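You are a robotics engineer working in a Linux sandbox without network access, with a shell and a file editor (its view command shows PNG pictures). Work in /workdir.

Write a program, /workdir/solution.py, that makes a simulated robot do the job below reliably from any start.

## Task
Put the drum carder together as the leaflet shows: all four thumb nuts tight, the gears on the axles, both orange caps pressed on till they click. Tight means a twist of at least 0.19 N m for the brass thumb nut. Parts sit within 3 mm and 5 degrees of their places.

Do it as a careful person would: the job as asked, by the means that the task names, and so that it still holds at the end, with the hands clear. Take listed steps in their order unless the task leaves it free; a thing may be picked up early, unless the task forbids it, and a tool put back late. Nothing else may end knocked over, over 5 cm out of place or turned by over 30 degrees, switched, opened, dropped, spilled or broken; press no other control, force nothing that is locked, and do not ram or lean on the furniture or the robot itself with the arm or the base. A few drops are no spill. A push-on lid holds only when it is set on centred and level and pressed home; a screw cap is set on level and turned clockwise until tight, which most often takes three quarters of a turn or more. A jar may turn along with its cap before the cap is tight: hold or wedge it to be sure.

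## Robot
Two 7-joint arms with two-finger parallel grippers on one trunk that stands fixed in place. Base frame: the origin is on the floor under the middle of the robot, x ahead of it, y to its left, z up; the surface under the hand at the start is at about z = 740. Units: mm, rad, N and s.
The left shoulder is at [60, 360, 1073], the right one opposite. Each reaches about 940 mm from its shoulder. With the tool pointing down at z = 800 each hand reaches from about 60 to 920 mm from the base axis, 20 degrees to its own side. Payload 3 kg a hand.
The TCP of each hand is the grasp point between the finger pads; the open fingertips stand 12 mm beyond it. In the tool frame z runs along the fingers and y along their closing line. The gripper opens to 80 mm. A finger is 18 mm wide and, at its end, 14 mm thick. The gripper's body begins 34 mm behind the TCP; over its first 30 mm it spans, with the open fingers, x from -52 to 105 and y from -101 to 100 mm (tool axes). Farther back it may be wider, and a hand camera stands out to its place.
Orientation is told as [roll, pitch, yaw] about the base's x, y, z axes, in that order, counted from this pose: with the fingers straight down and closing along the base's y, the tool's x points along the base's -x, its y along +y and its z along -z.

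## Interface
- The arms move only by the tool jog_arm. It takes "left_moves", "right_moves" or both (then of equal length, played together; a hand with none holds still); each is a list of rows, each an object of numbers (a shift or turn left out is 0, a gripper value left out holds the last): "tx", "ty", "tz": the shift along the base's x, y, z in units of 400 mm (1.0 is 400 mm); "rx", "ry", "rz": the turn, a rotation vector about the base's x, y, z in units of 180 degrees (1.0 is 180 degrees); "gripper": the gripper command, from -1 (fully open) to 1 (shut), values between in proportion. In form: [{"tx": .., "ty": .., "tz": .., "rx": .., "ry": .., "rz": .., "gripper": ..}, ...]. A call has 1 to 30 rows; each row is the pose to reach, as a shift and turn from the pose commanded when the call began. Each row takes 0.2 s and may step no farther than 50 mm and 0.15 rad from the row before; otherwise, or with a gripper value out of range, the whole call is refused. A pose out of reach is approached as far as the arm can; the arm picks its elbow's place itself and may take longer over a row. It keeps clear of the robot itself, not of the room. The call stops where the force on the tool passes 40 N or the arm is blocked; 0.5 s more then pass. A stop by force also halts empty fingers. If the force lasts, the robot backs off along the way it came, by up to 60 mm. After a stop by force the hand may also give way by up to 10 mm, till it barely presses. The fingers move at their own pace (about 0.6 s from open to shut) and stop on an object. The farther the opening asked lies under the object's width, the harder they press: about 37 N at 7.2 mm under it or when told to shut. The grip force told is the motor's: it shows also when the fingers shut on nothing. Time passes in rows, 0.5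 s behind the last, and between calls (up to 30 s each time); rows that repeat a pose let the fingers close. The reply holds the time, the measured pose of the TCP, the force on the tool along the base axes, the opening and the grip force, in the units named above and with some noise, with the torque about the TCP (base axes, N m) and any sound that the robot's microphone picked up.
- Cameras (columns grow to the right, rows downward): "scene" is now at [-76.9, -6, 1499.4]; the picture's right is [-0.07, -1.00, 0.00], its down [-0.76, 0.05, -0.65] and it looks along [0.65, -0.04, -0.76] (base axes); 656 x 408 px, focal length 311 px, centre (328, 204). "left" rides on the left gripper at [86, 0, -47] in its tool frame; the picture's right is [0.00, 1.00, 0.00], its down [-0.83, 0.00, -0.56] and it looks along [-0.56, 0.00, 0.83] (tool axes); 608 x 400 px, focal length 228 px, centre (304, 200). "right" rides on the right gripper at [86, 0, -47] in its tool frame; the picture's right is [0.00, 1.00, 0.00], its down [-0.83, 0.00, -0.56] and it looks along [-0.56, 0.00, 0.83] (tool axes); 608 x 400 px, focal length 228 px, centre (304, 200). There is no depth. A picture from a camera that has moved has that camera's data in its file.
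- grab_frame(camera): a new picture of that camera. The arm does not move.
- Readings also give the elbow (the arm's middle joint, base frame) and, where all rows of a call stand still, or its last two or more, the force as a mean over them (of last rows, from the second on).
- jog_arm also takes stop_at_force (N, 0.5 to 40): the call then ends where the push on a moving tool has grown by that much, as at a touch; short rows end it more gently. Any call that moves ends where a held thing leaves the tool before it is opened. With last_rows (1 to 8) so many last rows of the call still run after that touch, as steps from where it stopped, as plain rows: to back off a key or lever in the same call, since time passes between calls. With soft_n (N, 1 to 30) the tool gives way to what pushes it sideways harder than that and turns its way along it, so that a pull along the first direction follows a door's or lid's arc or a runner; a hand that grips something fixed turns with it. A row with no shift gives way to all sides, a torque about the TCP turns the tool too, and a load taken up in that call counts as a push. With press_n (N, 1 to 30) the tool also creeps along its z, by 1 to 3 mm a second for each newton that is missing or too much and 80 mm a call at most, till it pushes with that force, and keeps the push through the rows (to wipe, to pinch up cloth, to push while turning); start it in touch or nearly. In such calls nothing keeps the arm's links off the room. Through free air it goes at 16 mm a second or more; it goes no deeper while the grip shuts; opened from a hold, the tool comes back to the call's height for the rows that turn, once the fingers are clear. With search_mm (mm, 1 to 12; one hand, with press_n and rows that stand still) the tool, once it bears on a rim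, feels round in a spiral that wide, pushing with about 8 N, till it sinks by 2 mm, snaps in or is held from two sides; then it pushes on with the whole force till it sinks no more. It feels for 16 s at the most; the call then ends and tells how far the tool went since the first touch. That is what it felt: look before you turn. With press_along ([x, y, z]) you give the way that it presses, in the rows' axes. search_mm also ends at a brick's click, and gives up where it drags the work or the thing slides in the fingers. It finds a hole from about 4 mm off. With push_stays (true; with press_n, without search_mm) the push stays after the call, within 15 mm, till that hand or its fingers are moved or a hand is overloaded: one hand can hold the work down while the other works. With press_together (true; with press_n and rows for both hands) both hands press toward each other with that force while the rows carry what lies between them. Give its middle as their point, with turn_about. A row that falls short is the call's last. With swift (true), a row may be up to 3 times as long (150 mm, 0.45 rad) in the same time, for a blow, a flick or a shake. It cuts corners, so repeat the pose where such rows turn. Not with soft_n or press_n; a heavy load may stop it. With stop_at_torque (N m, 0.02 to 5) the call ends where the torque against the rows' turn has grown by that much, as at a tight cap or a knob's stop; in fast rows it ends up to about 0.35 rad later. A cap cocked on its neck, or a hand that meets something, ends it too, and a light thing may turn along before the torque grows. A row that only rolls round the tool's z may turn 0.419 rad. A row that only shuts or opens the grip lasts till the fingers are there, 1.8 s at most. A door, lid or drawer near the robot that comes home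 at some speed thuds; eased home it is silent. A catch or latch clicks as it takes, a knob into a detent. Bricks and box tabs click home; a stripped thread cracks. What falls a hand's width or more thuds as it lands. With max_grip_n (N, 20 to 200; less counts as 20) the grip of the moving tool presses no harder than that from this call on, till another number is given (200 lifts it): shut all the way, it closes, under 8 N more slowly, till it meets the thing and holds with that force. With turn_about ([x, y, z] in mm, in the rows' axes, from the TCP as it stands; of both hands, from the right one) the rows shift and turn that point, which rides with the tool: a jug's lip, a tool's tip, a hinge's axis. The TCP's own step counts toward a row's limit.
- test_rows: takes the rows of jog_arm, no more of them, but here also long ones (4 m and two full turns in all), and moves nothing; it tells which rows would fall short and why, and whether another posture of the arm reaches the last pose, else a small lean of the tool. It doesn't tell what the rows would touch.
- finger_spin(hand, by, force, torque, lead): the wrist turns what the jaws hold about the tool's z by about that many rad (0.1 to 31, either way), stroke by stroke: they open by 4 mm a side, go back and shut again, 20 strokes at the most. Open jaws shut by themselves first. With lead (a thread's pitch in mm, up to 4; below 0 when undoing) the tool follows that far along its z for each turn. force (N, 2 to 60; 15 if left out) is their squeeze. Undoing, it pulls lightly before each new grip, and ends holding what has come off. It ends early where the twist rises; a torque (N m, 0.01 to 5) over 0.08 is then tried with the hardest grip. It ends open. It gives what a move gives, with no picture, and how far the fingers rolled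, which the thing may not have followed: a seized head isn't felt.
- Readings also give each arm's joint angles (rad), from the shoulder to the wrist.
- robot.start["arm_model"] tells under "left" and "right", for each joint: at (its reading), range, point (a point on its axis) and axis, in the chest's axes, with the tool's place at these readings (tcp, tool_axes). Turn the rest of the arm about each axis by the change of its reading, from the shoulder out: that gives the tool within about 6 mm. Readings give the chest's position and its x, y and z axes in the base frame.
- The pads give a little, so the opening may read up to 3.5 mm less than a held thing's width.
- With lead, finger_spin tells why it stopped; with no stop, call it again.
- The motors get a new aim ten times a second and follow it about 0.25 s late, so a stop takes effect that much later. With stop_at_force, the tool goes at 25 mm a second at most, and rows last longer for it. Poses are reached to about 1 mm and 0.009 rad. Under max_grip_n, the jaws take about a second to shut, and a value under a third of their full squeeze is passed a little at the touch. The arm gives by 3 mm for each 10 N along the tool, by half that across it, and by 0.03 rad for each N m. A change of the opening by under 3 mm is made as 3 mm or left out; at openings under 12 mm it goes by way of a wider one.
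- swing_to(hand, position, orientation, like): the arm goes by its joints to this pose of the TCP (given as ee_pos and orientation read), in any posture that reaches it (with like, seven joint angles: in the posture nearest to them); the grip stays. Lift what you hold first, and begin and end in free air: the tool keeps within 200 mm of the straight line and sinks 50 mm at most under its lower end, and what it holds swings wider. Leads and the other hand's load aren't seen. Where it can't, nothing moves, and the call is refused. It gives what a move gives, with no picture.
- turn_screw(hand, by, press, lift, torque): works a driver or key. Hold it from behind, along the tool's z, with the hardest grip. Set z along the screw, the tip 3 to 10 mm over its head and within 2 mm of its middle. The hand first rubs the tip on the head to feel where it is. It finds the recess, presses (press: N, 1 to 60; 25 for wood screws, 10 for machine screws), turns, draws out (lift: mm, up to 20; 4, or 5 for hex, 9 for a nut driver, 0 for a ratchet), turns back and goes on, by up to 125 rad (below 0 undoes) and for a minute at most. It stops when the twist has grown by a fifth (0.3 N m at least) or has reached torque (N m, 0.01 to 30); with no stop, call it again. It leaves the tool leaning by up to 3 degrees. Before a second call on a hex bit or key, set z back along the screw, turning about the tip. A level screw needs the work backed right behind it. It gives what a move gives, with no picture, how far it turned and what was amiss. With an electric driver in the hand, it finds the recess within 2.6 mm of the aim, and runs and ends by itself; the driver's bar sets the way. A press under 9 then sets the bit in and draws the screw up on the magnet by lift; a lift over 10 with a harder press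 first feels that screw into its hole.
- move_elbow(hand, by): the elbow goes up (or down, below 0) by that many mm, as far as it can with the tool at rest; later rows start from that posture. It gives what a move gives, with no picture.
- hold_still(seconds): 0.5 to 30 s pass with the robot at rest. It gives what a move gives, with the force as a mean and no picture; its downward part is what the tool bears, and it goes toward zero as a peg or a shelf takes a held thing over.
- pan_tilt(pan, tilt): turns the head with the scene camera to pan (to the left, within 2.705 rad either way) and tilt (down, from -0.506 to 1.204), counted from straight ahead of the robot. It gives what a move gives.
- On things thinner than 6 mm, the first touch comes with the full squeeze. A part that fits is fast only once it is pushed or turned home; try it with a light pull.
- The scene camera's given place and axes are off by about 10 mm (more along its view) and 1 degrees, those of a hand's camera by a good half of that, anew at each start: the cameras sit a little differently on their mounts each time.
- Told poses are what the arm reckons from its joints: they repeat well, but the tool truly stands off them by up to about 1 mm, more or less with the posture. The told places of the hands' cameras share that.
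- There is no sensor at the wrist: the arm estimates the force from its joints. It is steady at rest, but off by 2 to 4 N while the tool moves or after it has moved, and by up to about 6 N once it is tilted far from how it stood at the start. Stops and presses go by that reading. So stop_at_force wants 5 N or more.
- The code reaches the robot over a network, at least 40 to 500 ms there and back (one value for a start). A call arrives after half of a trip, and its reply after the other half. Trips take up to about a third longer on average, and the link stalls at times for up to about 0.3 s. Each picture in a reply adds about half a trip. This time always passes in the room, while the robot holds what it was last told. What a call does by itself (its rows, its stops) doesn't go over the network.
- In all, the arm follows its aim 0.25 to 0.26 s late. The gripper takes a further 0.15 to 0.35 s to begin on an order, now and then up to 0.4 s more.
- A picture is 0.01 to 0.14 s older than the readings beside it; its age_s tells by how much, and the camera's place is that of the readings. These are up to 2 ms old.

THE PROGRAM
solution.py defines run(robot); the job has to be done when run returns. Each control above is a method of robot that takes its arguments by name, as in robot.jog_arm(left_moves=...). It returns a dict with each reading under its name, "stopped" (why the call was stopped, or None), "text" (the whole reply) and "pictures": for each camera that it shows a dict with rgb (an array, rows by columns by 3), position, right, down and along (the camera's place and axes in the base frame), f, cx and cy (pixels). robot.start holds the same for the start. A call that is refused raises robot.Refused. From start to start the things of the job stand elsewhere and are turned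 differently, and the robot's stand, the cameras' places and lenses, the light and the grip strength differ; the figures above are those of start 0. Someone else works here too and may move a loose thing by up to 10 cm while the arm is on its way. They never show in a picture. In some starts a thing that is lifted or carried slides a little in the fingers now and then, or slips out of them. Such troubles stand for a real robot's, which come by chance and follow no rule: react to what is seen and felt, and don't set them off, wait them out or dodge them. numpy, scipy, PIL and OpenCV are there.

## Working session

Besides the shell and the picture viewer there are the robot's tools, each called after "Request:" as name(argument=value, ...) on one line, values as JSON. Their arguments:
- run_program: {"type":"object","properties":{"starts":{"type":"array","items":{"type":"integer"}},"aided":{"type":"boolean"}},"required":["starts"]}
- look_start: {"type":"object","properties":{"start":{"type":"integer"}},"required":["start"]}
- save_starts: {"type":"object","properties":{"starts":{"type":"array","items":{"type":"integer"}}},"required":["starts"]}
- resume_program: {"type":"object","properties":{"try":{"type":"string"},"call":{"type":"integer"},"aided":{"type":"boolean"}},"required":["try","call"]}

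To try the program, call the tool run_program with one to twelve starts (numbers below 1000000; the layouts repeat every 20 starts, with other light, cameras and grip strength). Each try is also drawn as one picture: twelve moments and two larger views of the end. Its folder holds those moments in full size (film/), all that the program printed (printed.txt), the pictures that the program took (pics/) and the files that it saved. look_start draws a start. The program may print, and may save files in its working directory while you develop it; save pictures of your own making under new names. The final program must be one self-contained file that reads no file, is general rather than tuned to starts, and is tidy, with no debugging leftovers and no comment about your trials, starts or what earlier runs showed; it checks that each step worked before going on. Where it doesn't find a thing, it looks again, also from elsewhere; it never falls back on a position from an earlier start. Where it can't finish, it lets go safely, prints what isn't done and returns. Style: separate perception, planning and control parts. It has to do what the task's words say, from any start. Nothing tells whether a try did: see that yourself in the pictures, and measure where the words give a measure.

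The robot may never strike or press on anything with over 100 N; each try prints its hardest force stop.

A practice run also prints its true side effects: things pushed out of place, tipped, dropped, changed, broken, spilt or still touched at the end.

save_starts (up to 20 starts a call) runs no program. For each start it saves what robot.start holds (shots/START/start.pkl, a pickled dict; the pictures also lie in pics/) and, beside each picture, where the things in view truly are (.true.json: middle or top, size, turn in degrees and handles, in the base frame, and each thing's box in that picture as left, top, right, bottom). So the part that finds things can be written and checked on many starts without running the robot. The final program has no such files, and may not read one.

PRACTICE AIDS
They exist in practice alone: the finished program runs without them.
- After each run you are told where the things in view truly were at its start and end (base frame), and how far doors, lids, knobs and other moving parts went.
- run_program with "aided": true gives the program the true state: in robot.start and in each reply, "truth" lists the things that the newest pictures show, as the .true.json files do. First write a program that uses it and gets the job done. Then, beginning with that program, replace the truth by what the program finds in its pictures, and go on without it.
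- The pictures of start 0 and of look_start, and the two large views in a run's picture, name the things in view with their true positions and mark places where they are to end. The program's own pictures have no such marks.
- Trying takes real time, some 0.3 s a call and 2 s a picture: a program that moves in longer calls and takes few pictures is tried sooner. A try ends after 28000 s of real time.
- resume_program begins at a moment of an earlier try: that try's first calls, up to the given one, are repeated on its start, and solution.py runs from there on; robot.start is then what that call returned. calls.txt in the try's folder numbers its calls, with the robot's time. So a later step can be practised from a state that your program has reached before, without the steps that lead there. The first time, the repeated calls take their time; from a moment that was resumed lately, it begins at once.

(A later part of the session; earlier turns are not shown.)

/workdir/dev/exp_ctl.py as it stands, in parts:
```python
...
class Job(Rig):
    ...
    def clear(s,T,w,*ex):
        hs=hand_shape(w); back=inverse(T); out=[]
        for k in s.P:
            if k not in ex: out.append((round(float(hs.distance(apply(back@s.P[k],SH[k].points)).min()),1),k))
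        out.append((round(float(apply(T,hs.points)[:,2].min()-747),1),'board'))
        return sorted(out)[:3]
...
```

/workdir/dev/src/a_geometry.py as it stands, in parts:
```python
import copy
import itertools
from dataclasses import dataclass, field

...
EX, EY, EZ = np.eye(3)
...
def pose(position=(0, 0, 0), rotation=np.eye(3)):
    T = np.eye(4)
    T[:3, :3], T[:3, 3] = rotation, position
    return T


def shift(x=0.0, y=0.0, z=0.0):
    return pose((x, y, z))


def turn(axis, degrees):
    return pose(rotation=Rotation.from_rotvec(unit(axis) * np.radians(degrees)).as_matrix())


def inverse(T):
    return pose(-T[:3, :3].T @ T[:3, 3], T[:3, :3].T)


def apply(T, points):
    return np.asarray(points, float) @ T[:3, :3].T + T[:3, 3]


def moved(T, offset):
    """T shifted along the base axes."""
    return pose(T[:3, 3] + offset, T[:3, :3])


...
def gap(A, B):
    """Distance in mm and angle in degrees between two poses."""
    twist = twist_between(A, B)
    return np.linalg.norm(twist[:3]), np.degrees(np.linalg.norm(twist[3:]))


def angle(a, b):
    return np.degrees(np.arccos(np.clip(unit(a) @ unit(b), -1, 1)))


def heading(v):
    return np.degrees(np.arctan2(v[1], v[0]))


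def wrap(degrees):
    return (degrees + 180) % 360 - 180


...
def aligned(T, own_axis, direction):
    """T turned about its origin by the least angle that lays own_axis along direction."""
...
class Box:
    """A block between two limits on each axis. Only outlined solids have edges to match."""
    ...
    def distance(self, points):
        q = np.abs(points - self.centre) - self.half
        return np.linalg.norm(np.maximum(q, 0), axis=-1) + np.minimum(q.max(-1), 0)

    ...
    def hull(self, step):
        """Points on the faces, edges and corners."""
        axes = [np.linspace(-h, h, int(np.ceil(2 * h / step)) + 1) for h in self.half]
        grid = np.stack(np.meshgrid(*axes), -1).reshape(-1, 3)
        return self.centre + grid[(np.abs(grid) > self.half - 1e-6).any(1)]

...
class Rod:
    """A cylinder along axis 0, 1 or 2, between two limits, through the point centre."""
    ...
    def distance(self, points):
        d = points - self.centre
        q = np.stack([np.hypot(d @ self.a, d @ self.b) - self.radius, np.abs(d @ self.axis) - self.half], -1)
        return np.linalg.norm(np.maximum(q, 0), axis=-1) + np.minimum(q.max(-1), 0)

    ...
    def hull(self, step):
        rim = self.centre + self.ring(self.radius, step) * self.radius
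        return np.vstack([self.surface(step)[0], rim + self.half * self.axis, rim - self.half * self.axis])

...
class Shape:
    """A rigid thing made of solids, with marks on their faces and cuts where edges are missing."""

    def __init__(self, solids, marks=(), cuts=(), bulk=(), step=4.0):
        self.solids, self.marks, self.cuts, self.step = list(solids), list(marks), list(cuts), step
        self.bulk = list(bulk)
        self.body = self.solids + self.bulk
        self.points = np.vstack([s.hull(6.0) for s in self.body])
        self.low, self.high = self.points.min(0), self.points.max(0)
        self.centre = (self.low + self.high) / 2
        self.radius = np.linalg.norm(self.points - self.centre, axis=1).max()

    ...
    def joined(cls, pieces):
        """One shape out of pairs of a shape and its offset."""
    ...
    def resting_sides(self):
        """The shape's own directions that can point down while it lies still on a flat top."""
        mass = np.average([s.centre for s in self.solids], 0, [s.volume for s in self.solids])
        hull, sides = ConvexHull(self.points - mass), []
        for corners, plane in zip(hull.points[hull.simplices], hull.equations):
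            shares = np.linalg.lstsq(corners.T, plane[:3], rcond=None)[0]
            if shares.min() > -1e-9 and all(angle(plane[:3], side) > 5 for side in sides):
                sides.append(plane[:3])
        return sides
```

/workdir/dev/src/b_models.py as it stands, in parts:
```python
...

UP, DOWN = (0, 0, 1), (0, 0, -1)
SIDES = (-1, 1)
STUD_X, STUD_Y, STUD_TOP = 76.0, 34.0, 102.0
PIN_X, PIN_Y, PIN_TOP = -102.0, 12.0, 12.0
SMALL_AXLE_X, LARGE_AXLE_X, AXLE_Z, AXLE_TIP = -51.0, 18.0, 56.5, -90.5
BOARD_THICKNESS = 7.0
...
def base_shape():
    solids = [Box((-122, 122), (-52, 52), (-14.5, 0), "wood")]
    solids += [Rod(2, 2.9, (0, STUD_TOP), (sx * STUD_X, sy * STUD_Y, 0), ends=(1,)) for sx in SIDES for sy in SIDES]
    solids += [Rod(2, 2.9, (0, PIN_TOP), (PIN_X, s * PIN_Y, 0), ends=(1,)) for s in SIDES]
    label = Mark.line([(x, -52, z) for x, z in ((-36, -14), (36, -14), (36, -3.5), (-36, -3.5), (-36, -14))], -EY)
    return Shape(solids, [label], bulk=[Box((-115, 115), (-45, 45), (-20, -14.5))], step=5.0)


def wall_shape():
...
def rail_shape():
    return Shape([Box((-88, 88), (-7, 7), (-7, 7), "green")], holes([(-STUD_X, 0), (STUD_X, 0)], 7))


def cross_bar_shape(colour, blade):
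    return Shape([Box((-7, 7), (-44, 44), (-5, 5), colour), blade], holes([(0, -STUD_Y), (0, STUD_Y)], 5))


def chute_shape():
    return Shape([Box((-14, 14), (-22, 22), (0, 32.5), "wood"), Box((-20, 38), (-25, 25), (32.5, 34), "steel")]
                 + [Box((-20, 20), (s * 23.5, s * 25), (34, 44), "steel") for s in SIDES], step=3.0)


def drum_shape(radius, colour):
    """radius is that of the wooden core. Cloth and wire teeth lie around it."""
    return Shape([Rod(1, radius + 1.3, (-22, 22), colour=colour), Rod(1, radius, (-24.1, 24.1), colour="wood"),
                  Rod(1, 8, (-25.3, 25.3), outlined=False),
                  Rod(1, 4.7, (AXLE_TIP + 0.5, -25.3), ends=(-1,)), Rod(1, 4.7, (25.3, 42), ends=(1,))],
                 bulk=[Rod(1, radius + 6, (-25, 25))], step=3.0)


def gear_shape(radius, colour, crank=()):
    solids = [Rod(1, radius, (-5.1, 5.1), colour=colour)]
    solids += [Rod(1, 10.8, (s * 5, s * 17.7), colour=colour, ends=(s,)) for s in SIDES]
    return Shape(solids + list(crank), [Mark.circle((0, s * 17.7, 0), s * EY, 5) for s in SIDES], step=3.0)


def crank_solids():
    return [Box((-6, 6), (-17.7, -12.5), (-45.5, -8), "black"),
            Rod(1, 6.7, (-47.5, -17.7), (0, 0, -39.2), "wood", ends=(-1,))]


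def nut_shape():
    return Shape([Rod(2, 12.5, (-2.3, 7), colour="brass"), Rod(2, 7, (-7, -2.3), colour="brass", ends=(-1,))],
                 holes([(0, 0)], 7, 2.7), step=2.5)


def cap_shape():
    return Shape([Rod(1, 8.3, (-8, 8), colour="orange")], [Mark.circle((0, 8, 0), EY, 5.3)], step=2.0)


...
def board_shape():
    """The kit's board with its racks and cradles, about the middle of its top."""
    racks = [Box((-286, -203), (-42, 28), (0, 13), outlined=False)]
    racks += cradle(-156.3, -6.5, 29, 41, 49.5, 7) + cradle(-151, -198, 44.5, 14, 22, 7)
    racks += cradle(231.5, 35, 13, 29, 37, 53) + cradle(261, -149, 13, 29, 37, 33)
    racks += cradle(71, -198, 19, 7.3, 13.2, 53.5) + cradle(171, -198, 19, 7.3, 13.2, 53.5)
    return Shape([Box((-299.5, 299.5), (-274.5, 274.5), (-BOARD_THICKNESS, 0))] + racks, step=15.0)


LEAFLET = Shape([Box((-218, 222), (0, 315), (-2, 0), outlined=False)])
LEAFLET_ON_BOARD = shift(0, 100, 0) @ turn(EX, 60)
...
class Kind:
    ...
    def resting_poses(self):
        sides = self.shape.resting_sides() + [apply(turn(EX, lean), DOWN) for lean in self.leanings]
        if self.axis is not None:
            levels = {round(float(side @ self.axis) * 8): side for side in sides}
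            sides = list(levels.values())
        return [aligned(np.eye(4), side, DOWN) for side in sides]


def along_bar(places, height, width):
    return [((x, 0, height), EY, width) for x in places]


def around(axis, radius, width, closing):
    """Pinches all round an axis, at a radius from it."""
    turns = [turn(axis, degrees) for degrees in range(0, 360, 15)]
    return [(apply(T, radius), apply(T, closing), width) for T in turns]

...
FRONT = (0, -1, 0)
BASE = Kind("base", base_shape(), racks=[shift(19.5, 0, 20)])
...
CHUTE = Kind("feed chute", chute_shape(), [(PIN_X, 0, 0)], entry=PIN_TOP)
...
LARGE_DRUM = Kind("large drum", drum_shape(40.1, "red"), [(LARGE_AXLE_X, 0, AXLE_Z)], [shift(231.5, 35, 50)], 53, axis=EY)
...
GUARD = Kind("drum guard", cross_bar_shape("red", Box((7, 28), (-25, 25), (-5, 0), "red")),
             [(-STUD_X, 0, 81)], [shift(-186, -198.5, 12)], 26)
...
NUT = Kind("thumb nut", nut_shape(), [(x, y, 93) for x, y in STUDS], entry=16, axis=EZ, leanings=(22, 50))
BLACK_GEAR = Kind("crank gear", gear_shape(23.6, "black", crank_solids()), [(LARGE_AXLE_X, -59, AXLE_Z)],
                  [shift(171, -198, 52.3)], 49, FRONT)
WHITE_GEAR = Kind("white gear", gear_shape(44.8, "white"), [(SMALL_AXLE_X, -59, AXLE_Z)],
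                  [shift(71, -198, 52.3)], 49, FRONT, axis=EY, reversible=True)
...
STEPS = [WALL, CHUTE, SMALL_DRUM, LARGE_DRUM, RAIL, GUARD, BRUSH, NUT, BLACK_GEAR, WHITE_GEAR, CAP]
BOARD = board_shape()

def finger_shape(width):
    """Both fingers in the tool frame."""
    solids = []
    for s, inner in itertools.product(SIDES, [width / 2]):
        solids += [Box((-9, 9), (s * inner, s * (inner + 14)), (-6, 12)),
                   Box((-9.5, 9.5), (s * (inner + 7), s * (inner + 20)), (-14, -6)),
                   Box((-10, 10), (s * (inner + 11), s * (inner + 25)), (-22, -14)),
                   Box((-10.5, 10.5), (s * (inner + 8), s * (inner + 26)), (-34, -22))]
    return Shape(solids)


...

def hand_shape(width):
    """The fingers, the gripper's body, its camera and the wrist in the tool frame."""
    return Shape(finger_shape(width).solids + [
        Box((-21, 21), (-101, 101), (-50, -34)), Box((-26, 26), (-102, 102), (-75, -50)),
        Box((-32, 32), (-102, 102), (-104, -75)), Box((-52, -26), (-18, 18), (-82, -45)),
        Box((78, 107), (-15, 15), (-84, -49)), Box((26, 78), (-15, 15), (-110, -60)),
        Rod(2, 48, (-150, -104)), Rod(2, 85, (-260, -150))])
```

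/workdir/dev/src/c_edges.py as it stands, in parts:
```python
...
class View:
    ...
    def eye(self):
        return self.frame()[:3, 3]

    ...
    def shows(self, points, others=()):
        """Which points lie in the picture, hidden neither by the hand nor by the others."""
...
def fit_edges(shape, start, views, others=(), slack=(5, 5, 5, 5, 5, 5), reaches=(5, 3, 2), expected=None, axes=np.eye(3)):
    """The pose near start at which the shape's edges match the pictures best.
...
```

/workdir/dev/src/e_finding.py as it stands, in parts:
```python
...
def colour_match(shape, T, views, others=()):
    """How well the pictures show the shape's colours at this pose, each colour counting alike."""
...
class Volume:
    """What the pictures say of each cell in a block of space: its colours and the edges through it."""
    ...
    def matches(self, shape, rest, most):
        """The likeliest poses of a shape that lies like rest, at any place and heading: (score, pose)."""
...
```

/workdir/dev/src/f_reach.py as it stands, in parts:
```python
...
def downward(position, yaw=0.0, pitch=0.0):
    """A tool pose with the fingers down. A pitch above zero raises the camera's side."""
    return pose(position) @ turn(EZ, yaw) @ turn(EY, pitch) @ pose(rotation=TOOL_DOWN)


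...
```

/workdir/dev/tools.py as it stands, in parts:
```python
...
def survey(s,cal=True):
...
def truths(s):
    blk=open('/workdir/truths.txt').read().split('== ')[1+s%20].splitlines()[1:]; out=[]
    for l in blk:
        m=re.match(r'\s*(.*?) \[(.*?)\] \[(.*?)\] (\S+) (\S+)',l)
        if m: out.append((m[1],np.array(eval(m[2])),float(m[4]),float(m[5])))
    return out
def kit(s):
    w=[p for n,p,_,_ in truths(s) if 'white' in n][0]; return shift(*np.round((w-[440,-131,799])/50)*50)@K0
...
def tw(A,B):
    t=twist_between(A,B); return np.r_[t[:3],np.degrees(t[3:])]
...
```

```bash
cd /workdir; python - <<'E'
s=open('dev/src/a_geometry.py').read()
s=s.replace('''        """The shape's own directions that can point down while it lies still on a flat top."""''','''        """The shape's own directions that can point down on a flat top, but for tall stances."""''')
s=s.replace("if shares.min() > -1e-9 and all(","if shares.min() > -1e-9 and -plane[3] < 47 and all(")
open('dev/src/a_geometry.py','w').write(s)
E
cat > dev/src/e_scene.py <<'E'


# =====================================================================================
# Perception: what stands where
# =====================================================================================

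TABLE_Z = 740.0
WORK_AREA = np.array([[220.0, -520.0], [900.0, 560.0]])
TABLE = Shape([Box((-900, 900), (-900, 900), (-30, 0), outlined=False)], grain=900.0)
SURE = 0.5


@dataclass(eq=False)
class Part:
    kind: Kind
    pose: np.ndarray = None     # in the base frame; None while it is lost or held
    seat: tuple = None          # its place in the carder, once it is on


def nearest_views(views, point, most=8):
    showing = [view for view in views if view.shows(point[None])[0]]
    return sorted(showing, key=lambda view: np.linalg.norm(view.eye - point))[:most]


class Scene:
    """The board, the carder as far as it is built, and the loose parts."""

    def __init__(self):
        self.board, self.base, self.assembly = None, Part(BASE), BASE.shape
        self.parts = [Part(kind) for kind in STEPS for _ in kind.seats]

    @property
    def carder(self):
        return self.base.pose

    def mount(self, part, seat):
        part.seat = seat
        self.assembly = Shape.joined([(BASE.shape, np.zeros(3))] + [
            (p.kind.shape, np.array(p.seat)) for p in self.parts if p.seat and p.kind is not BLACK_GEAR])
        self.move_carder(self.carder)

    def move_carder(self, T):
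        for part in self.parts:
            if part.seat:
                part.pose = T @ (shift(*part.seat) if part.pose is None else inverse(self.carder) @ part.pose)
        self.base.pose = T

    def fixtures(self):
        if self.board is None:
            return [(TABLE, shift(z=TABLE_Z))]
        return [(BOARD, self.board), (TABLE, self.board @ shift(z=-BOARD_THICKNESS)), (LEAFLET, self.board @ LEAFLET_ON_BOARD)]

    def things(self, *without):
        return [(p.kind.shape, p.pose) for p in [self.base] + self.parts if p.pose is not None and p not in without]

    def screens(self, *without):
        """All that can hide a thing from a camera."""
        return self.things(*without) + self.fixtures()

    def height_over_ground(self, shape, T):
        return min(fixture.distance(apply(inverse(F) @ T, shape.points)).min() for fixture, F in self.fixtures())

    def rate(self, shape, fit, views, others):
        """How far a fit can be trusted: right ones come near 1, wrong ones stay under SURE."""
        if fit.count < 25:
            return 0.0
        return fit.score * min(1.0, 0.4 + 1.2 * colour_match(shape, fit.pose, views, others))

    def settle(self, part, start, views, slack=(6, 6, 3, 12, 12, 10)):
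        """The pose near start at which a loose part fits the pictures best, and its rating."""
        shape, others = part.kind.shape, self.screens(part)
        views = nearest_views(views, apply(start, shape.centre))
        fit = fit_edges(shape, start, views, self.things(part), slack, (6, 4, 2))
        level = min((aligned(fit.pose, side, DOWN) for side in part.kind.flat_sides), key=lambda T: gap(T, fit.pose)[1])
        if gap(level, fit.pose)[1] < 4:
            fit = fit_edges(shape, level, views, others, (3, 3, 1, 0.1, 0.1, 5), (3, 2))
        floating = max(0.0, abs(self.height_over_ground(shape, fit.pose)) - 2)
        return fit.pose, self.rate(shape, fit, views, others) - 0.03 * min(floating, 6)

    def guesses(self, part, shape, rests, views, area, most):
        """Likely poses of a shape in an area, out of the given poses of rest."""
        heights = np.concatenate([apply(rest, shape.points)[:, 2] for rest in rests])
        volume = Volume(views, np.r_[area[0] - shape.radius, heights.min()], np.r_[area[1] + shape.radius, heights.max()],
                        {solid.colour for solid in shape.solids} - {None}, self.things(part))
        chosen = []
        for _, T in sorted((m for rest in rests for m in volume.matches(shape, rest, most)), key=lambda m: -m[0]):
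            if len(chosen) < most and not any(part.kind.alike(T, other) for other in chosen):
                chosen.append(T)
        return chosen

    def search(self, parts, views, area=WORK_AREA):
        """Looks for lost parts of one kind all over an area. Sets the poses of those that are found."""
        kind, top = parts[0].kind, self.board[2, 3]
        rests = [moved(rest, EZ * (ground - apply(rest, kind.shape.points)[:, 2].min()))
                 for rest in kind.resting_poses() for ground in (top - BOARD_THICKNESS, top)]
        rests += [pose(EZ * (top + rack[2, 3])) for rack in kind.racks[:1]]
        guesses = self.guesses(parts[0], kind.shape, rests, views, area, 6 + 6 * len(parts))
        fits = sorted((self.settle(parts[0], T, views) for T in guesses), key=lambda fit: -fit[1])
        lost = list(parts)
        for T, rating in fits:
            centre = apply(T, kind.shape.centre)
            if lost and rating > SURE and all(shape.distance(apply(inverse(P), centre)) > 2 for shape, P in self.things()):
                lost.pop().pose = T
        return not lost

    def find_board(self, views):
        """Finds the board by way of a part in its rack, and confirms it by the board's own outline."""
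        for kind in (GUARD, BASE, LARGE_DRUM, WHITE_GEAR):
            part, rack = Part(kind), kind.racks[0]
            rest = shift(z=TABLE_Z + BOARD_THICKNESS + rack[2, 3])
            for guess in self.guesses(part, kind.shape, [rest], views, WORK_AREA, 3):
                anchor = fit_edges(kind.shape, guess, views, slack=(6, 6, 6, 0.1, 0.1, 10), reaches=(6, 4, 2))
                fit = fit_edges(BOARD, anchor.pose @ inverse(rack), views, slack=(8, 8, 2, 0.02, 0.02, 2), reaches=(10, 6, 3, 2))
                if anchor.score > SURE and fit.score > SURE:
                    self.board = fit.pose
                    return True
        return False

    def take_stock(self, views):
        """Finds the parts that are still lost, in their racks or elsewhere. Returns whether all are known."""
        kinds = {kind: [p for p in [self.base] + self.parts if p.kind is kind and p.pose is None] for kind in [BASE] + STEPS}
        racked = [(part, self.board @ rack) for kind, parts in kinds.items() for part, rack in zip(parts, kind.racks)
                  if len(parts) == len(kind.racks)]
        for part, T in racked:
            part.pose = T
        for part, T in racked:
            found, rating = self.settle(part, T, views, (3, 3, 1, 0.1, 0.1, 2))
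            part.pose = found if rating > SURE else None
        lost = [[part for part in parts if part.pose is None] for parts in kinds.values()]
        return all([self.search(parts, views) for parts in lost if parts])
E
python - <<'E'
s=open('/workdir/dev/src/a_geometry.py').read()
s=s.replace("cuts=(), bulk=(), step=4.0):","cuts=(), bulk=(), step=4.0, grain=6.0):").replace("s.hull(6.0) for s in self.body","s.hull(grain) for s in self.body")
open('/workdir/dev/src/a_geometry.py','w').write(s)
s=open('/workdir/dev/src/b_models.py').read()
s=s.replace("+ racks, step=15.0)","+ racks, step=15.0, grain=600.0)").replace("(-2, 0), outlined=False)])","(-2, 0), outlined=False)], grain=600.0)")
s=s.replace('''        return [aligned(np.eye(4), side, DOWN) for side in sides]
''','''        return [aligned(np.eye(4), side, DOWN) for side in sides]

    @property
    def flat_sides(self):
        return [s * axis for axis in (EX, EY, EZ) for s in SIDES]

    def alike(self, A, B, mm=7, degrees=15):
        """Whether two poses come to nearly the same for this part."""
        turned = gap(A, B)[1] if self.axis is None else angle(A[:3, :3] @ self.axis, B[:3, :3] @ self.axis)
        return gap(A, B)[0] < mm and turned < degrees
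''')
open('/workdir/dev/src/b_models.py','w').write(s)
E
cat > /tmp/t.py <<'E'
exec(open('dev/tools.py').read())
import time
_s=Scene.settle; LOG=[]
def settle(self,part,*a,**k):
    r=_s(self,part,*a,**k); LOG.append((part.kind.name,r)); return r
Scene.settle=settle
for s in map(int,sys.argv[1:]):
    V=survey(s); K=kit(s); sc=Scene(); t=time.time(); LOG.clear()
    ok=sc.find_board(V); print(s,'board',ok,tw(K@shift(-36.5,-.5,747),sc.board),round(time.time()-t,1))
    ok=sc.take_stock(V); print('  stock',ok,round(time.time()-t,1),[f'{n[:6]} {r[1]:.2f}' for n,r in LOG[:13]])
    for p in sc.parts:
        if p.kind in (NUT,CHUTE) and p.pose is not None:
            c=apply(p.pose,p.kind.shape.centre); tr=min((t for t in truths(s) if p.kind.name in t[0]),key=lambda t:np.linalg.norm(t[1]-c))
            rat=sorted([(round(r[1],2),int(angle(r[0][:3,2],EZ))) for n,r in LOG if n==p.kind.name and gap(r[0],p.pose)[0]<15],reverse=True)
            print('    ',p.kind.name,c-tr[1],'tilt %.0f/%.0f'%(angle(p.pose[:3,2],EZ),tr[3]),'yaw %.0f'%wrap(heading(p.pose[:3,0])-tr[2]) if p.kind is CHUTE else '',[f'{a:.2f}@{b}' for a,b in rat[:4]])
    print('     best false',{k.name:round(max([r[1] for n,r in LOG if n==k.name and all(gap(r[0],p.pose)[0]>15 for p in sc.parts if p.kind is k and p.pose is not None)]+[0]),2) for k in (NUT,CHUTE)})
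E
export OMP_NUM_THREADS=1; python /tmp/t.py 102 104 105 106 108 > /tmp/o1 2>&1 & python /tmp/t.py 109 110 113 116 117 > /tmp/o2 2>&1; wait; cat /tmp/o1 /tmp/o2
```

```text
102 board True [-0.39 -1.21 -0.26 -0.05  0.04 -0.21] 2.5
  stock True 24.2 ['base 0.86', 'side w 0.85', 'side w 0.84', 'small  0.80', 'large  0.79', 'bearin 0.91', 'bearin 0.91', 'drum g 0.89', 'brush  0.89', 'crank  0.83', 'white  0.82', 'axle c 0.93', 'axle c 0.92']
     feed chute [-0.09 -0.64 -1.36] tilt 0/0 yaw -0 ['0.90@0', '0.90@0']
     thumb nut [-0.03 -0.81 -0.71] tilt 0/0  ['0.94@0', '0.94@0', '0.93@7', '0.93@6']
     thumb nut [-0.6  -0.97 -0.58] tilt 0/0  ['0.94@0', '0.93@5']
     thumb nut [-0.1  -0.69 -0.58] tilt 11/13  ['0.94@11', '0.94@11', '0.94@11', '0.94@10']
     thumb nut [ 0.02  0.07 -0.35] tilt 0/0  ['0.97@0', '0.97@0', '0.97@0', '0.97@0']
     best false {'thumb nut': 0, 'feed chute': 0.76}
104 board True [ 0.36 -0.12 -0.4  -0.03 -0.03 -0.08] 1.7
  stock True 32.8 ['base 0.83', 'side w 0.88', 'side w 0.89', 'small  0.83', 'large  0.78', 'bearin 0.91', 'bearin 0.93', 'drum g 0.91', 'brush  0.94', 'crank  0.77', 'white  0.74', 'axle c 0.88', 'axle c 0.92']
     feed chute [ 0.11  0.54 -0.86] tilt 8/9 yaw 1 ['0.88@8', '0.88@8']
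     thumb nut [ 0.52 -0.26 -1.06] tilt 50/50  ['0.86@49']
     thumb nut [ 1.01 -0.41 -0.97] tilt 4/0  ['0.88@4', '0.87@11', '0.87@9', '0.87@9']
     thumb nut [-0.25  0.79 -0.68] tilt 45/44  ['0.91@45', '0.91@45', '0.80@37']
     thumb nut [-0.43  0.28 -0.21] tilt 0/0  ['0.97@0', '0.97@0', '0.97@0', '0.97@0']
     best false {'thumb nut': 0, 'feed chute': 0.73}
105 board True [ 0.66 -1.13 -0.26  0.01  0.04 -0.17] 3.0
  stock True 27.0 ['base 0.75', 'side w 0.68', 'side w 0.71', 'small  0.75', 'large  0.71', 'bearin 0.81', 'bearin 0.79', 'drum g 0.84', 'brush  0.82', 'crank  0.74', 'white  0.71', 'axle c 0.76', 'axle c 0.80']
     feed chute [ 0.95 -0.76 -0.86] tilt 9/10 yaw -0 ['0.78@9', '0.78@9']
     thumb nut [ 0.93 -0.45  1.04] tilt 0/0  ['0.80@0', '0.79@6', '0.79@0']
     thumb nut [ 1.13 -0.89 -0.5 ] tilt 0/0  ['0.86@10', '0.86@4', '0.86@0', '0.86@0']
     thumb nut [ 2.07 -1.47 -2.6 ] tilt 0/0  ['0.89@0', '0.89@0']
     thumb nut [0.43 0.02 0.39] tilt 0/0  ['0.90@0', '0.90@0', '0.90@0', '0.87@7']
     best false {'thumb nut': 0, 'feed chute': 0.62}
106 board True [ 0.49  0.74  0.38 -0.02  0.01 -0.08] 2.5
  stock True 36.0 ['base 0.88', 'side w 0.87', 'side w 0.86', 'small  0.87', 'large  0.82', 'bearin 0.95', 'bearin 0.93', 'drum g 0.91', 'brush  0.92', 'crank  0.86', 'white  0.87', 'axle c 0.93', 'axle c 0.92']
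     feed chute [-1.12  0.21  0.28] tilt 0/0 yaw 0 ['0.87@0', '0.87@0', '0.51@0']
     thumb nut [-0.31 -0.08  0.34] tilt 0/0  ['0.95@0', '0.95@0', '0.95@0', '0.95@0']
     thumb nut [0.45 0.58 0.67] tilt 0/0  ['0.95@4', '0.95@4', '0.95@0', '0.95@0']
     thumb nut [0.01 0.37 0.7 ] tilt 0/0  ['0.96@0', '0.96@0', '0.96@0', '0.96@0']
     thumb nut [-0.22 -0.18  0.38] tilt 0/0  ['0.98@0', '0.98@0', '0.98@0', '0.96@4']
     best false {'thumb nut': 0, 'feed chute': 0.74}
108 board True [ 0.34 -0.29  0.07 -0.03  0.03 -0.16] 4.1
  stock True 41.2 ['base 0.83', 'side w 0.84', 'side w 0.86', 'small  0.82', 'large  0.79', 'bearin 0.89', 'bearin 0.89', 'drum g 0.87', 'brush  0.90', 'crank  0.80', 'white  0.82', 'axle c 0.89', 'axle c 0.89']
     feed chute [ 0.25 -0.87  0.81] tilt 0/0 yaw 0 ['0.85@0', '0.85@0']
     thumb nut [ 0.59 -0.53  1.03] tilt 35/37  ['0.90@35', '0.90@34', '0.73@22']
     thumb nut [ 0.11 -0.4   1.56] tilt 5/0  ['0.92@4', '0.92@4', '0.92@4', '0.92@0']
     thumb nut [-0.53 -0.25  1.31] tilt 5/0  ['0.92@5', '0.92@5', '0.92@4', '0.92@4']
     thumb nut [0.94 0.05 1.24] tilt 0/0  ['0.93@0', '0.93@0', '0.93@0', '0.93@0']
     best false {'thumb nut': 0, 'feed chute': 0.73}
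109 board True [-0.08  0.11  0.37 -0.05  0.   -0.17] 2.6
  stock True 30.6 ['base 0.84', 'side w 0.81', 'side w 0.78', 'small  0.80', 'large  0.81', 'bearin 0.92', 'bearin 0.93', 'drum g 0.89', 'brush  0.90', 'crank  0.80', 'white  0.81', 'axle c 0.91', 'axle c 0.90']
     feed chute [-0.04  0.43 -0.51] tilt 52/52 yaw -0 ['0.82@51', '0.82@51', '0.56@75']
     thumb nut [-0.06  0.42 -0.65] tilt 42/44  ['0.89@41', '0.89@39', '0.88@42']
     thumb nut [ 0.26  0.75 -1.07] tilt 39/41  ['0.90@40', '0.90@40', '0.90@38', '0.79@30']
     thumb nut [ 0.07  0.03 -0.19] tilt 0/0  ['0.94@5', '0.94@4', '0.94@0', '0.94@0']
     thumb nut [-0.21 -0.11 -0.81] tilt 0/0  ['0.95@0', '0.95@0', '0.95@0', '0.95@0']
     best false {'thumb nut': 0, 'feed chute': 0.56}
110 board True [-0.12 -0.78 -0.65 -0.02  0.05 -0.24] 2.5
  stock True 32.0 ['base 0.88', 'side w 0.88', 'side w 0.87', 'small  0.85', 'large  0.81', 'bearin 0.96', 'bearin 0.96', 'drum g 0.91', 'brush  0.94', 'crank  0.86', 'white  0.86', 'axle c 0.90', 'axle c 0.90']
     feed chute [ 0.47 -1.4  -0.05] tilt 9/10 yaw 0 ['0.91@8', '0.91@8']
     thumb nut [-0.26 -0.8   1.3 ] tilt 5/0  ['0.92@4', '0.92@4', '0.91@4', '0.91@0']
     thumb nut [-0.18 -0.76  0.58] tilt 0/0  ['0.94@0', '0.94@0', '0.93@5', '0.91@9']
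     thumb nut [-0.08 -0.41  1.17] tilt 6/0  ['0.95@5', '0.95@4', '0.94@7', '0.94@5']
     thumb nut [ 0.19 -0.13  0.46] tilt 0/0  ['0.96@0', '0.96@0', '0.95@0', '0.95@0']
     best false {'thumb nut': 0, 'feed chute': 0.82}
113 board True [ 0.17  0.98  0.86 -0.02  0.04 -0.12] 2.2
  stock True 27.0 ['base 0.84', 'side w 0.68', 'side w 0.67', 'small  0.78', 'large  0.78', 'bearin 0.89', 'bearin 0.87', 'drum g 0.88', 'brush  0.92', 'crank  0.82', 'white  0.81', 'axle c 0.88', 'axle c 0.92']
     feed chute [0.84 0.99 0.63] tilt 53/52 yaw -1 ['0.86@52', '0.86@52', '0.67@65', '0.60@71']
     thumb nut [0.48 1.06 0.69] tilt 0/0  ['0.95@0', '0.94@0', '0.94@0', '0.94@0']
     thumb nut [0.68 0.69 0.58] tilt 4/0  ['0.96@4', '0.95@4', '0.95@0', '0.95@0']
     thumb nut [0.58 0.96 0.85] tilt 0/0  ['0.96@0', '0.96@0', '0.96@0', '0.96@0']
     thumb nut [0.27 1.05 0.49] tilt 0/0  ['0.97@0', '0.97@0', '0.97@0', '0.97@0']
     best false {'thumb nut': 0, 'feed chute': np.float64(0.38)}
116 board True [ 0.05  0.16  0.07 -0.04 -0.01 -0.14] 1.7
  stock True 40.8 ['base 0.84', 'side w 0.82', 'side w 0.83', 'small  0.84', 'large  0.80', 'bearin 0.87', 'bearin 0.88', 'drum g 0.90', 'brush  0.91', 'crank  0.82', 'white  0.84', 'axle c 0.91', 'axle c 0.91']
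     feed chute [ 0.27 -0.98  0.39] tilt 0/0 yaw -1 ['0.87@0', '0.87@0']
     thumb nut [-1.77  0.79  1.23] tilt 8/38  ['0.76@8']
     thumb nut [0.41 0.39 1.04] tilt 0/0  ['0.93@0', '0.93@0', '0.93@0', '0.93@0']
     thumb nut [0.61 0.2  1.29] tilt 6/0  ['0.94@5', '0.94@4', '0.93@9', '0.93@6']
     thumb nut [0.31 0.83 0.03] tilt 0/0  ['0.95@0', '0.95@0', '0.95@0', '0.95@0']
     best false {'thumb nut': 0, 'feed chute': 0.7}
117 board True [ 0.23  0.2   0.22 -0.03  0.02 -0.08] 3.8
  stock True 39.0 ['base 0.86', 'side w 0.86', 'side w 0.85', 'small  0.83', 'large  0.79', 'bearin 0.86', 'bearin 0.90', 'drum g 0.89', 'brush  0.91', 'crank  0.84', 'white  0.82', 'axle c 0.89', 'axle c 0.90']
     feed chute [ 0.   -0.97  0.07] tilt 0/0 yaw 0 ['0.84@0', '0.84@0']
     thumb nut [-0.24 -0.35  0.77] tilt 36/38  ['0.92@35', '0.92@35', '0.89@32', '0.89@32']
     thumb nut [0.21 0.27 0.97] tilt 0/0  ['0.93@0', '0.93@0', '0.93@0', '0.92@4']
     thumb nut [-0.02 -0.18  1.13] tilt 0/0  ['0.93@0', '0.93@0', '0.93@0', '0.93@0']
     thumb nut [ 0.01 -0.6   0.67] tilt 0/0  ['0.95@0', '0.95@0', '0.95@0', '0.95@0']
     best false {'thumb nut': 0, 'feed chute': 0.76}
```

```bash
cd /workdir; python - <<'E'
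s=open('dev/src/b_models.py').read()
a=s.index('@dataclass(eq=False)\nclass Kind'); b=s.index('def finger_shape')
s=s[:a]+'''@dataclass(eq=False)
class Kind:
    """What is known of a part before it is seen."""
    name: str
    shape: Shape
    seats: list = ()            # its places in the carder
    racks: list = ()            # its poses on the board, if it has a rack
    pinches: list = ()          # where it can be held: point, closing axis, width and how much less well
    entry: float = 0.0          # how far from its seat it first meets the studs, the walls or the axle
    way: tuple = UP             # the side from which it goes on
    early: float = 0.0          # how far short of its seat it may be let go
    thread: float = 0.0         # how far from its seat it has to be screwed on
    axis: np.ndarray = None     # the axis about which it looks and fits the same
    turns: list = ()            # other ways round in which it fits
    leanings: tuple = ()        # degrees by which it may lean on a step

    def resting_poses(self):
        sides = self.shape.resting_sides() + [apply(turn(EX, lean), DOWN) for lean in self.leanings]
        if self.axis is not None:
            sides = {round(float(side @ self.axis) * 8): side for side in sides}.values()
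        return [aligned(np.eye(4), side, DOWN) for side in sides]

    def alike(self, A, B, mm=7, degrees=15):
        """Whether two poses come to nearly the same for this part."""
        turned = gap(A, B)[1] if self.axis is None else angle(A[:3, :3] @ self.axis, B[:3, :3] @ self.axis)
        return gap(A, B)[0] < mm and turned < degrees


def all_round(axis, point, closing, width, drawback=0.0, arc=360, step=15):
    """A pinch repeated about an axis."""
    turns = [turn(axis, degrees) for degrees in range(0, arc, step)]
    return [(apply(T, point), apply(T, closing), width, drawback) for T in turns]


BASE = Kind("base", base_shape(), racks=[shift(19.5, 0, 20)])
WALL = Kind("side wall", wall_shape(), [(0, s * STUD_Y, 31) for s in SIDES],
            [shift(x, -7.5, 34) @ turn(EZ, 90) for x in (-221.5, -267.5)],
            [((x, 0, 21), EY, 14, abs(x) / 60) for x in (0, -25, 40)], entry=STUD_TOP)
CHUTE = Kind("feed chute", chute_shape(), [(PIN_X, 0, 0)],
             pinches=[((x, 0, 39), EY, 50, (x + 8) / 30) for x in (-8, 0, 8)], entry=PIN_TOP)
SMALL_DRUM = Kind("small drum", drum_shape(14.1, "blue"), [(SMALL_AXLE_X, 0, AXLE_Z)], [shift(261, -149, 30)],
                  all_round(EY, (0, 0, 0), EX, 40.2, arc=180), entry=27, axis=EY)
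LARGE_DRUM = Kind("large drum", drum_shape(40.1, "red"), [(LARGE_AXLE_X, 0, AXLE_Z)], [shift(231.5, 35, 50)],
                  all_round(EY, (0, 0, 25), EY, 50), entry=53, axis=EY)
RAIL = Kind("bearing rail", rail_shape(), [(0, s * STUD_Y, 69) for s in SIDES],
            [shift(x, -7.5, 14) @ turn(EZ, 90) for x in (-136.3, -176.3)],
            [((x, 0, 3), EY, 14, abs(x) / 120) for x in (-77, -36, 36, 77)], entry=40, early=10, turns=[turn(EZ, 180)])
BAR_PINCHES = [((0, s * 36, 0), EX, 14, 0) for s in SIDES]
GUARD = Kind("drum guard", cross_bar_shape("red", Box((7, 28), (-25, 25), (-5, 0), "red")),
             [(-STUD_X, 0, 81)], [shift(-186, -198.5, 12)], BAR_PINCHES, entry=26, early=4)
BRUSH = Kind("brush bar", cross_bar_shape("wood", Box((-14, -7), (-23, 23), (-4, 3), "black")),
             [(STUD_X, 0, 81)], [shift(-118, -198.5, 12)], BAR_PINCHES, entry=26, early=4)
NUT = Kind("thumb nut", nut_shape(), [(sx * STUD_X, sy * STUD_Y, 93) for sx in SIDES for sy in SIDES],
           pinches=all_round(EZ, (0, 0, 2.3), EY, 25, arc=180), entry=16, thread=7, axis=EZ, leanings=(22, 50))
BLACK_GEAR = Kind("crank gear", gear_shape(23.6, "black", crank_solids()), [(LARGE_AXLE_X, -59, AXLE_Z)],
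                  [shift(171, -198, 52.3)], all_round(EY, (0, 0, 0), EX, 47.2, arc=180, step=12), entry=49, way=FRONT,
                  turns=[turn(EY, degrees) for degrees in range(12, 360, 12)])
WHITE_GEAR = Kind("white gear", gear_shape(44.8, "white"), [(SMALL_AXLE_X, -59, AXLE_Z)], [shift(71, -198, 52.3)],
                  all_round(EY, (0, 0, 34), EY, 10.2), entry=49, way=FRONT, early=26, axis=EY, turns=[turn(EZ, 180)])
CAP = Kind("axle cap", cap_shape(), [(x, -85.5, AXLE_Z) for x in (SMALL_AXLE_X, LARGE_AXLE_X)],
           [shift(x, -124.5, 8.3) for x in (-164.8, -214.8)],
           [p for y in (-1, -4) for p in all_round(EY, (0, y, 0), EX, 16.6, -y / 20, arc=180)], entry=13, way=FRONT, axis=EY)
STEPS = [WALL, CHUTE, SMALL_DRUM, LARGE_DRUM, RAIL, GUARD, BRUSH, NUT, BLACK_GEAR, WHITE_GEAR, CAP]
BOARD = board_shape()


'''+s[b:]
s=s.replace("UP, DOWN = (0, 0, 1), (0, 0, -1)","UP, DOWN, FRONT = (0, 0, 1), (0, 0, -1), (0, -1, 0)")
s=s.replace("+ racks, step=15.0, grain=600.0)","+ racks, step=15.0, grain=600.0)")
s=s.replace("def finger_shape(width):","@functools.lru_cache(None)\ndef finger_shape(width):").replace("def hand_shape(width):","@functools.lru_cache(None)\ndef hand_shape(width):")
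s=s.replace("        Rod(2, 48, (-150, -104)), Rod(2, 85, (-260, -150))])","        Rod(2, 48, (-150, -104)), Rod(2, 85, (-260, -150))], grain=25.0)")
s=s.replace("    return Shape(solids)\n","    return Shape(solids, grain=25.0)\n")
open('dev/src/b_models.py','w').write(s)
s=open('dev/src/a_geometry.py').read()
s=s.replace("import copy\n","import copy\nimport functools\n").replace("from dataclasses import dataclass, field","from dataclasses import dataclass, replace")
open('dev/src/a_geometry.py','w').write(s)
s=open('dev/src/e_scene.py').read()
s=s.replace('''        level = min((aligned(fit.pose, side, DOWN) for side in part.kind.flat_sides), key=lambda T: gap(T, fit.pose)[1])
        if gap(level, fit.pose)[1] < 4:
''','''        level = squared(fit.pose)
        if gap(level, fit.pose)[1] < (12 if self.on_even_ground(shape, fit.pose) and part.kind.leanings else 4):
''').replace('''    def rate(self''','''    def on_even_ground(self, shape, T):
        """Whether there is no rack and no edge of the board under the shape."""
        points = apply(inverse(self.board) @ T, shape.points) * [1, 1, 0]
        under = BOARD.distance(points + [0, 0, -1]) < 0, BOARD.distance(points + [0, 0, 1]) < 0
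        return (under[0].all() or not under[0].any()) and not under[1].any()

    def rate(self''').replace('''def nearest_views''','''def squared(T):
    """The pose with the axis that stands most nearly upright set quite upright."""
    k = np.argmax(np.abs(T[2, :3]))
    return aligned(T, np.eye(3)[k], np.sign(T[2, k]) * EZ)


def nearest_views''')
open('dev/src/e_scene.py','w').write(s)
E
cat > /tmp/t.py <<'E'
exec(open('dev/tools.py').read())
def top(x,y,z,yaw=0,pitch=0): return downward((x,y,z),yaw,pitch)
def apart(A,wa,B,wb):
    a,b=hand_shape(wa),hand_shape(wb); return min(a.distance(apply(inverse(A)@B,b.points)).min(),b.distance(apply(inverse(B)@A,a.points)).min())
def wr(T): return T[:3,3]-210*T[:3,2]
for n,A,w,bx in (('black',shift(18,-59,56.5)@top(0,-2,5,-90,30),42,-16),('white50',shift(-51,-60,56.5)@turn(EY,-50)@top(0,0,37,180),10,15),('white blocked',shift(-51,-115.7,56.5)@turn(EY,5)@top(0,0,37,180),10,-16),('cap',shift(-51,-78,56.5)@top(0,-4,7.5,-90,25),16,-16),('cap2',shift(18,-75,56.5)@top(0,-4,7.5,-90,25),16,-16)):
    B=top(bx,51,76,-90); print(n,apart(A,w,B,80).round(1),np.linalg.norm(wr(A)-wr(B)).round())
E
python /tmp/t.py; grep -n "jog_arm\|test_rows" runs/025_start0/calls.txt | sed -n 1,3p; ls /workdir/runs/025_start0/
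```

```text
black 1.0 224.0
white50 5.9 287.0
white blocked -2.8 168.0
cap 5.1 227.0
cap2 2.0 224.0
1:1 2.9 s jog_arm
2:2 5.0 s jog_arm
3:3 6.4 s jog_arm
calls.txt
film
film.png
pics
printed.txt
solution.py
v000.pkl
v001.pkl
v002.pkl
v003.pkl
v004.pkl
v005.pkl
v006.pkl
v007.pkl
v008.pkl
v009.pkl
v010.pkl
v011.pkl
v012.pkl
v013.pkl
v014.pkl
v015.pkl
v016.pkl
v017.pkl
v018.pkl
v019.pkl
v020.pkl
v021.pkl
v022.pkl
v023.pkl
v024.pkl
v025.pkl
v026.pkl
v027.pkl
v028.pkl
v029.pkl
v030.pkl
v031.pkl
v032.pkl
```

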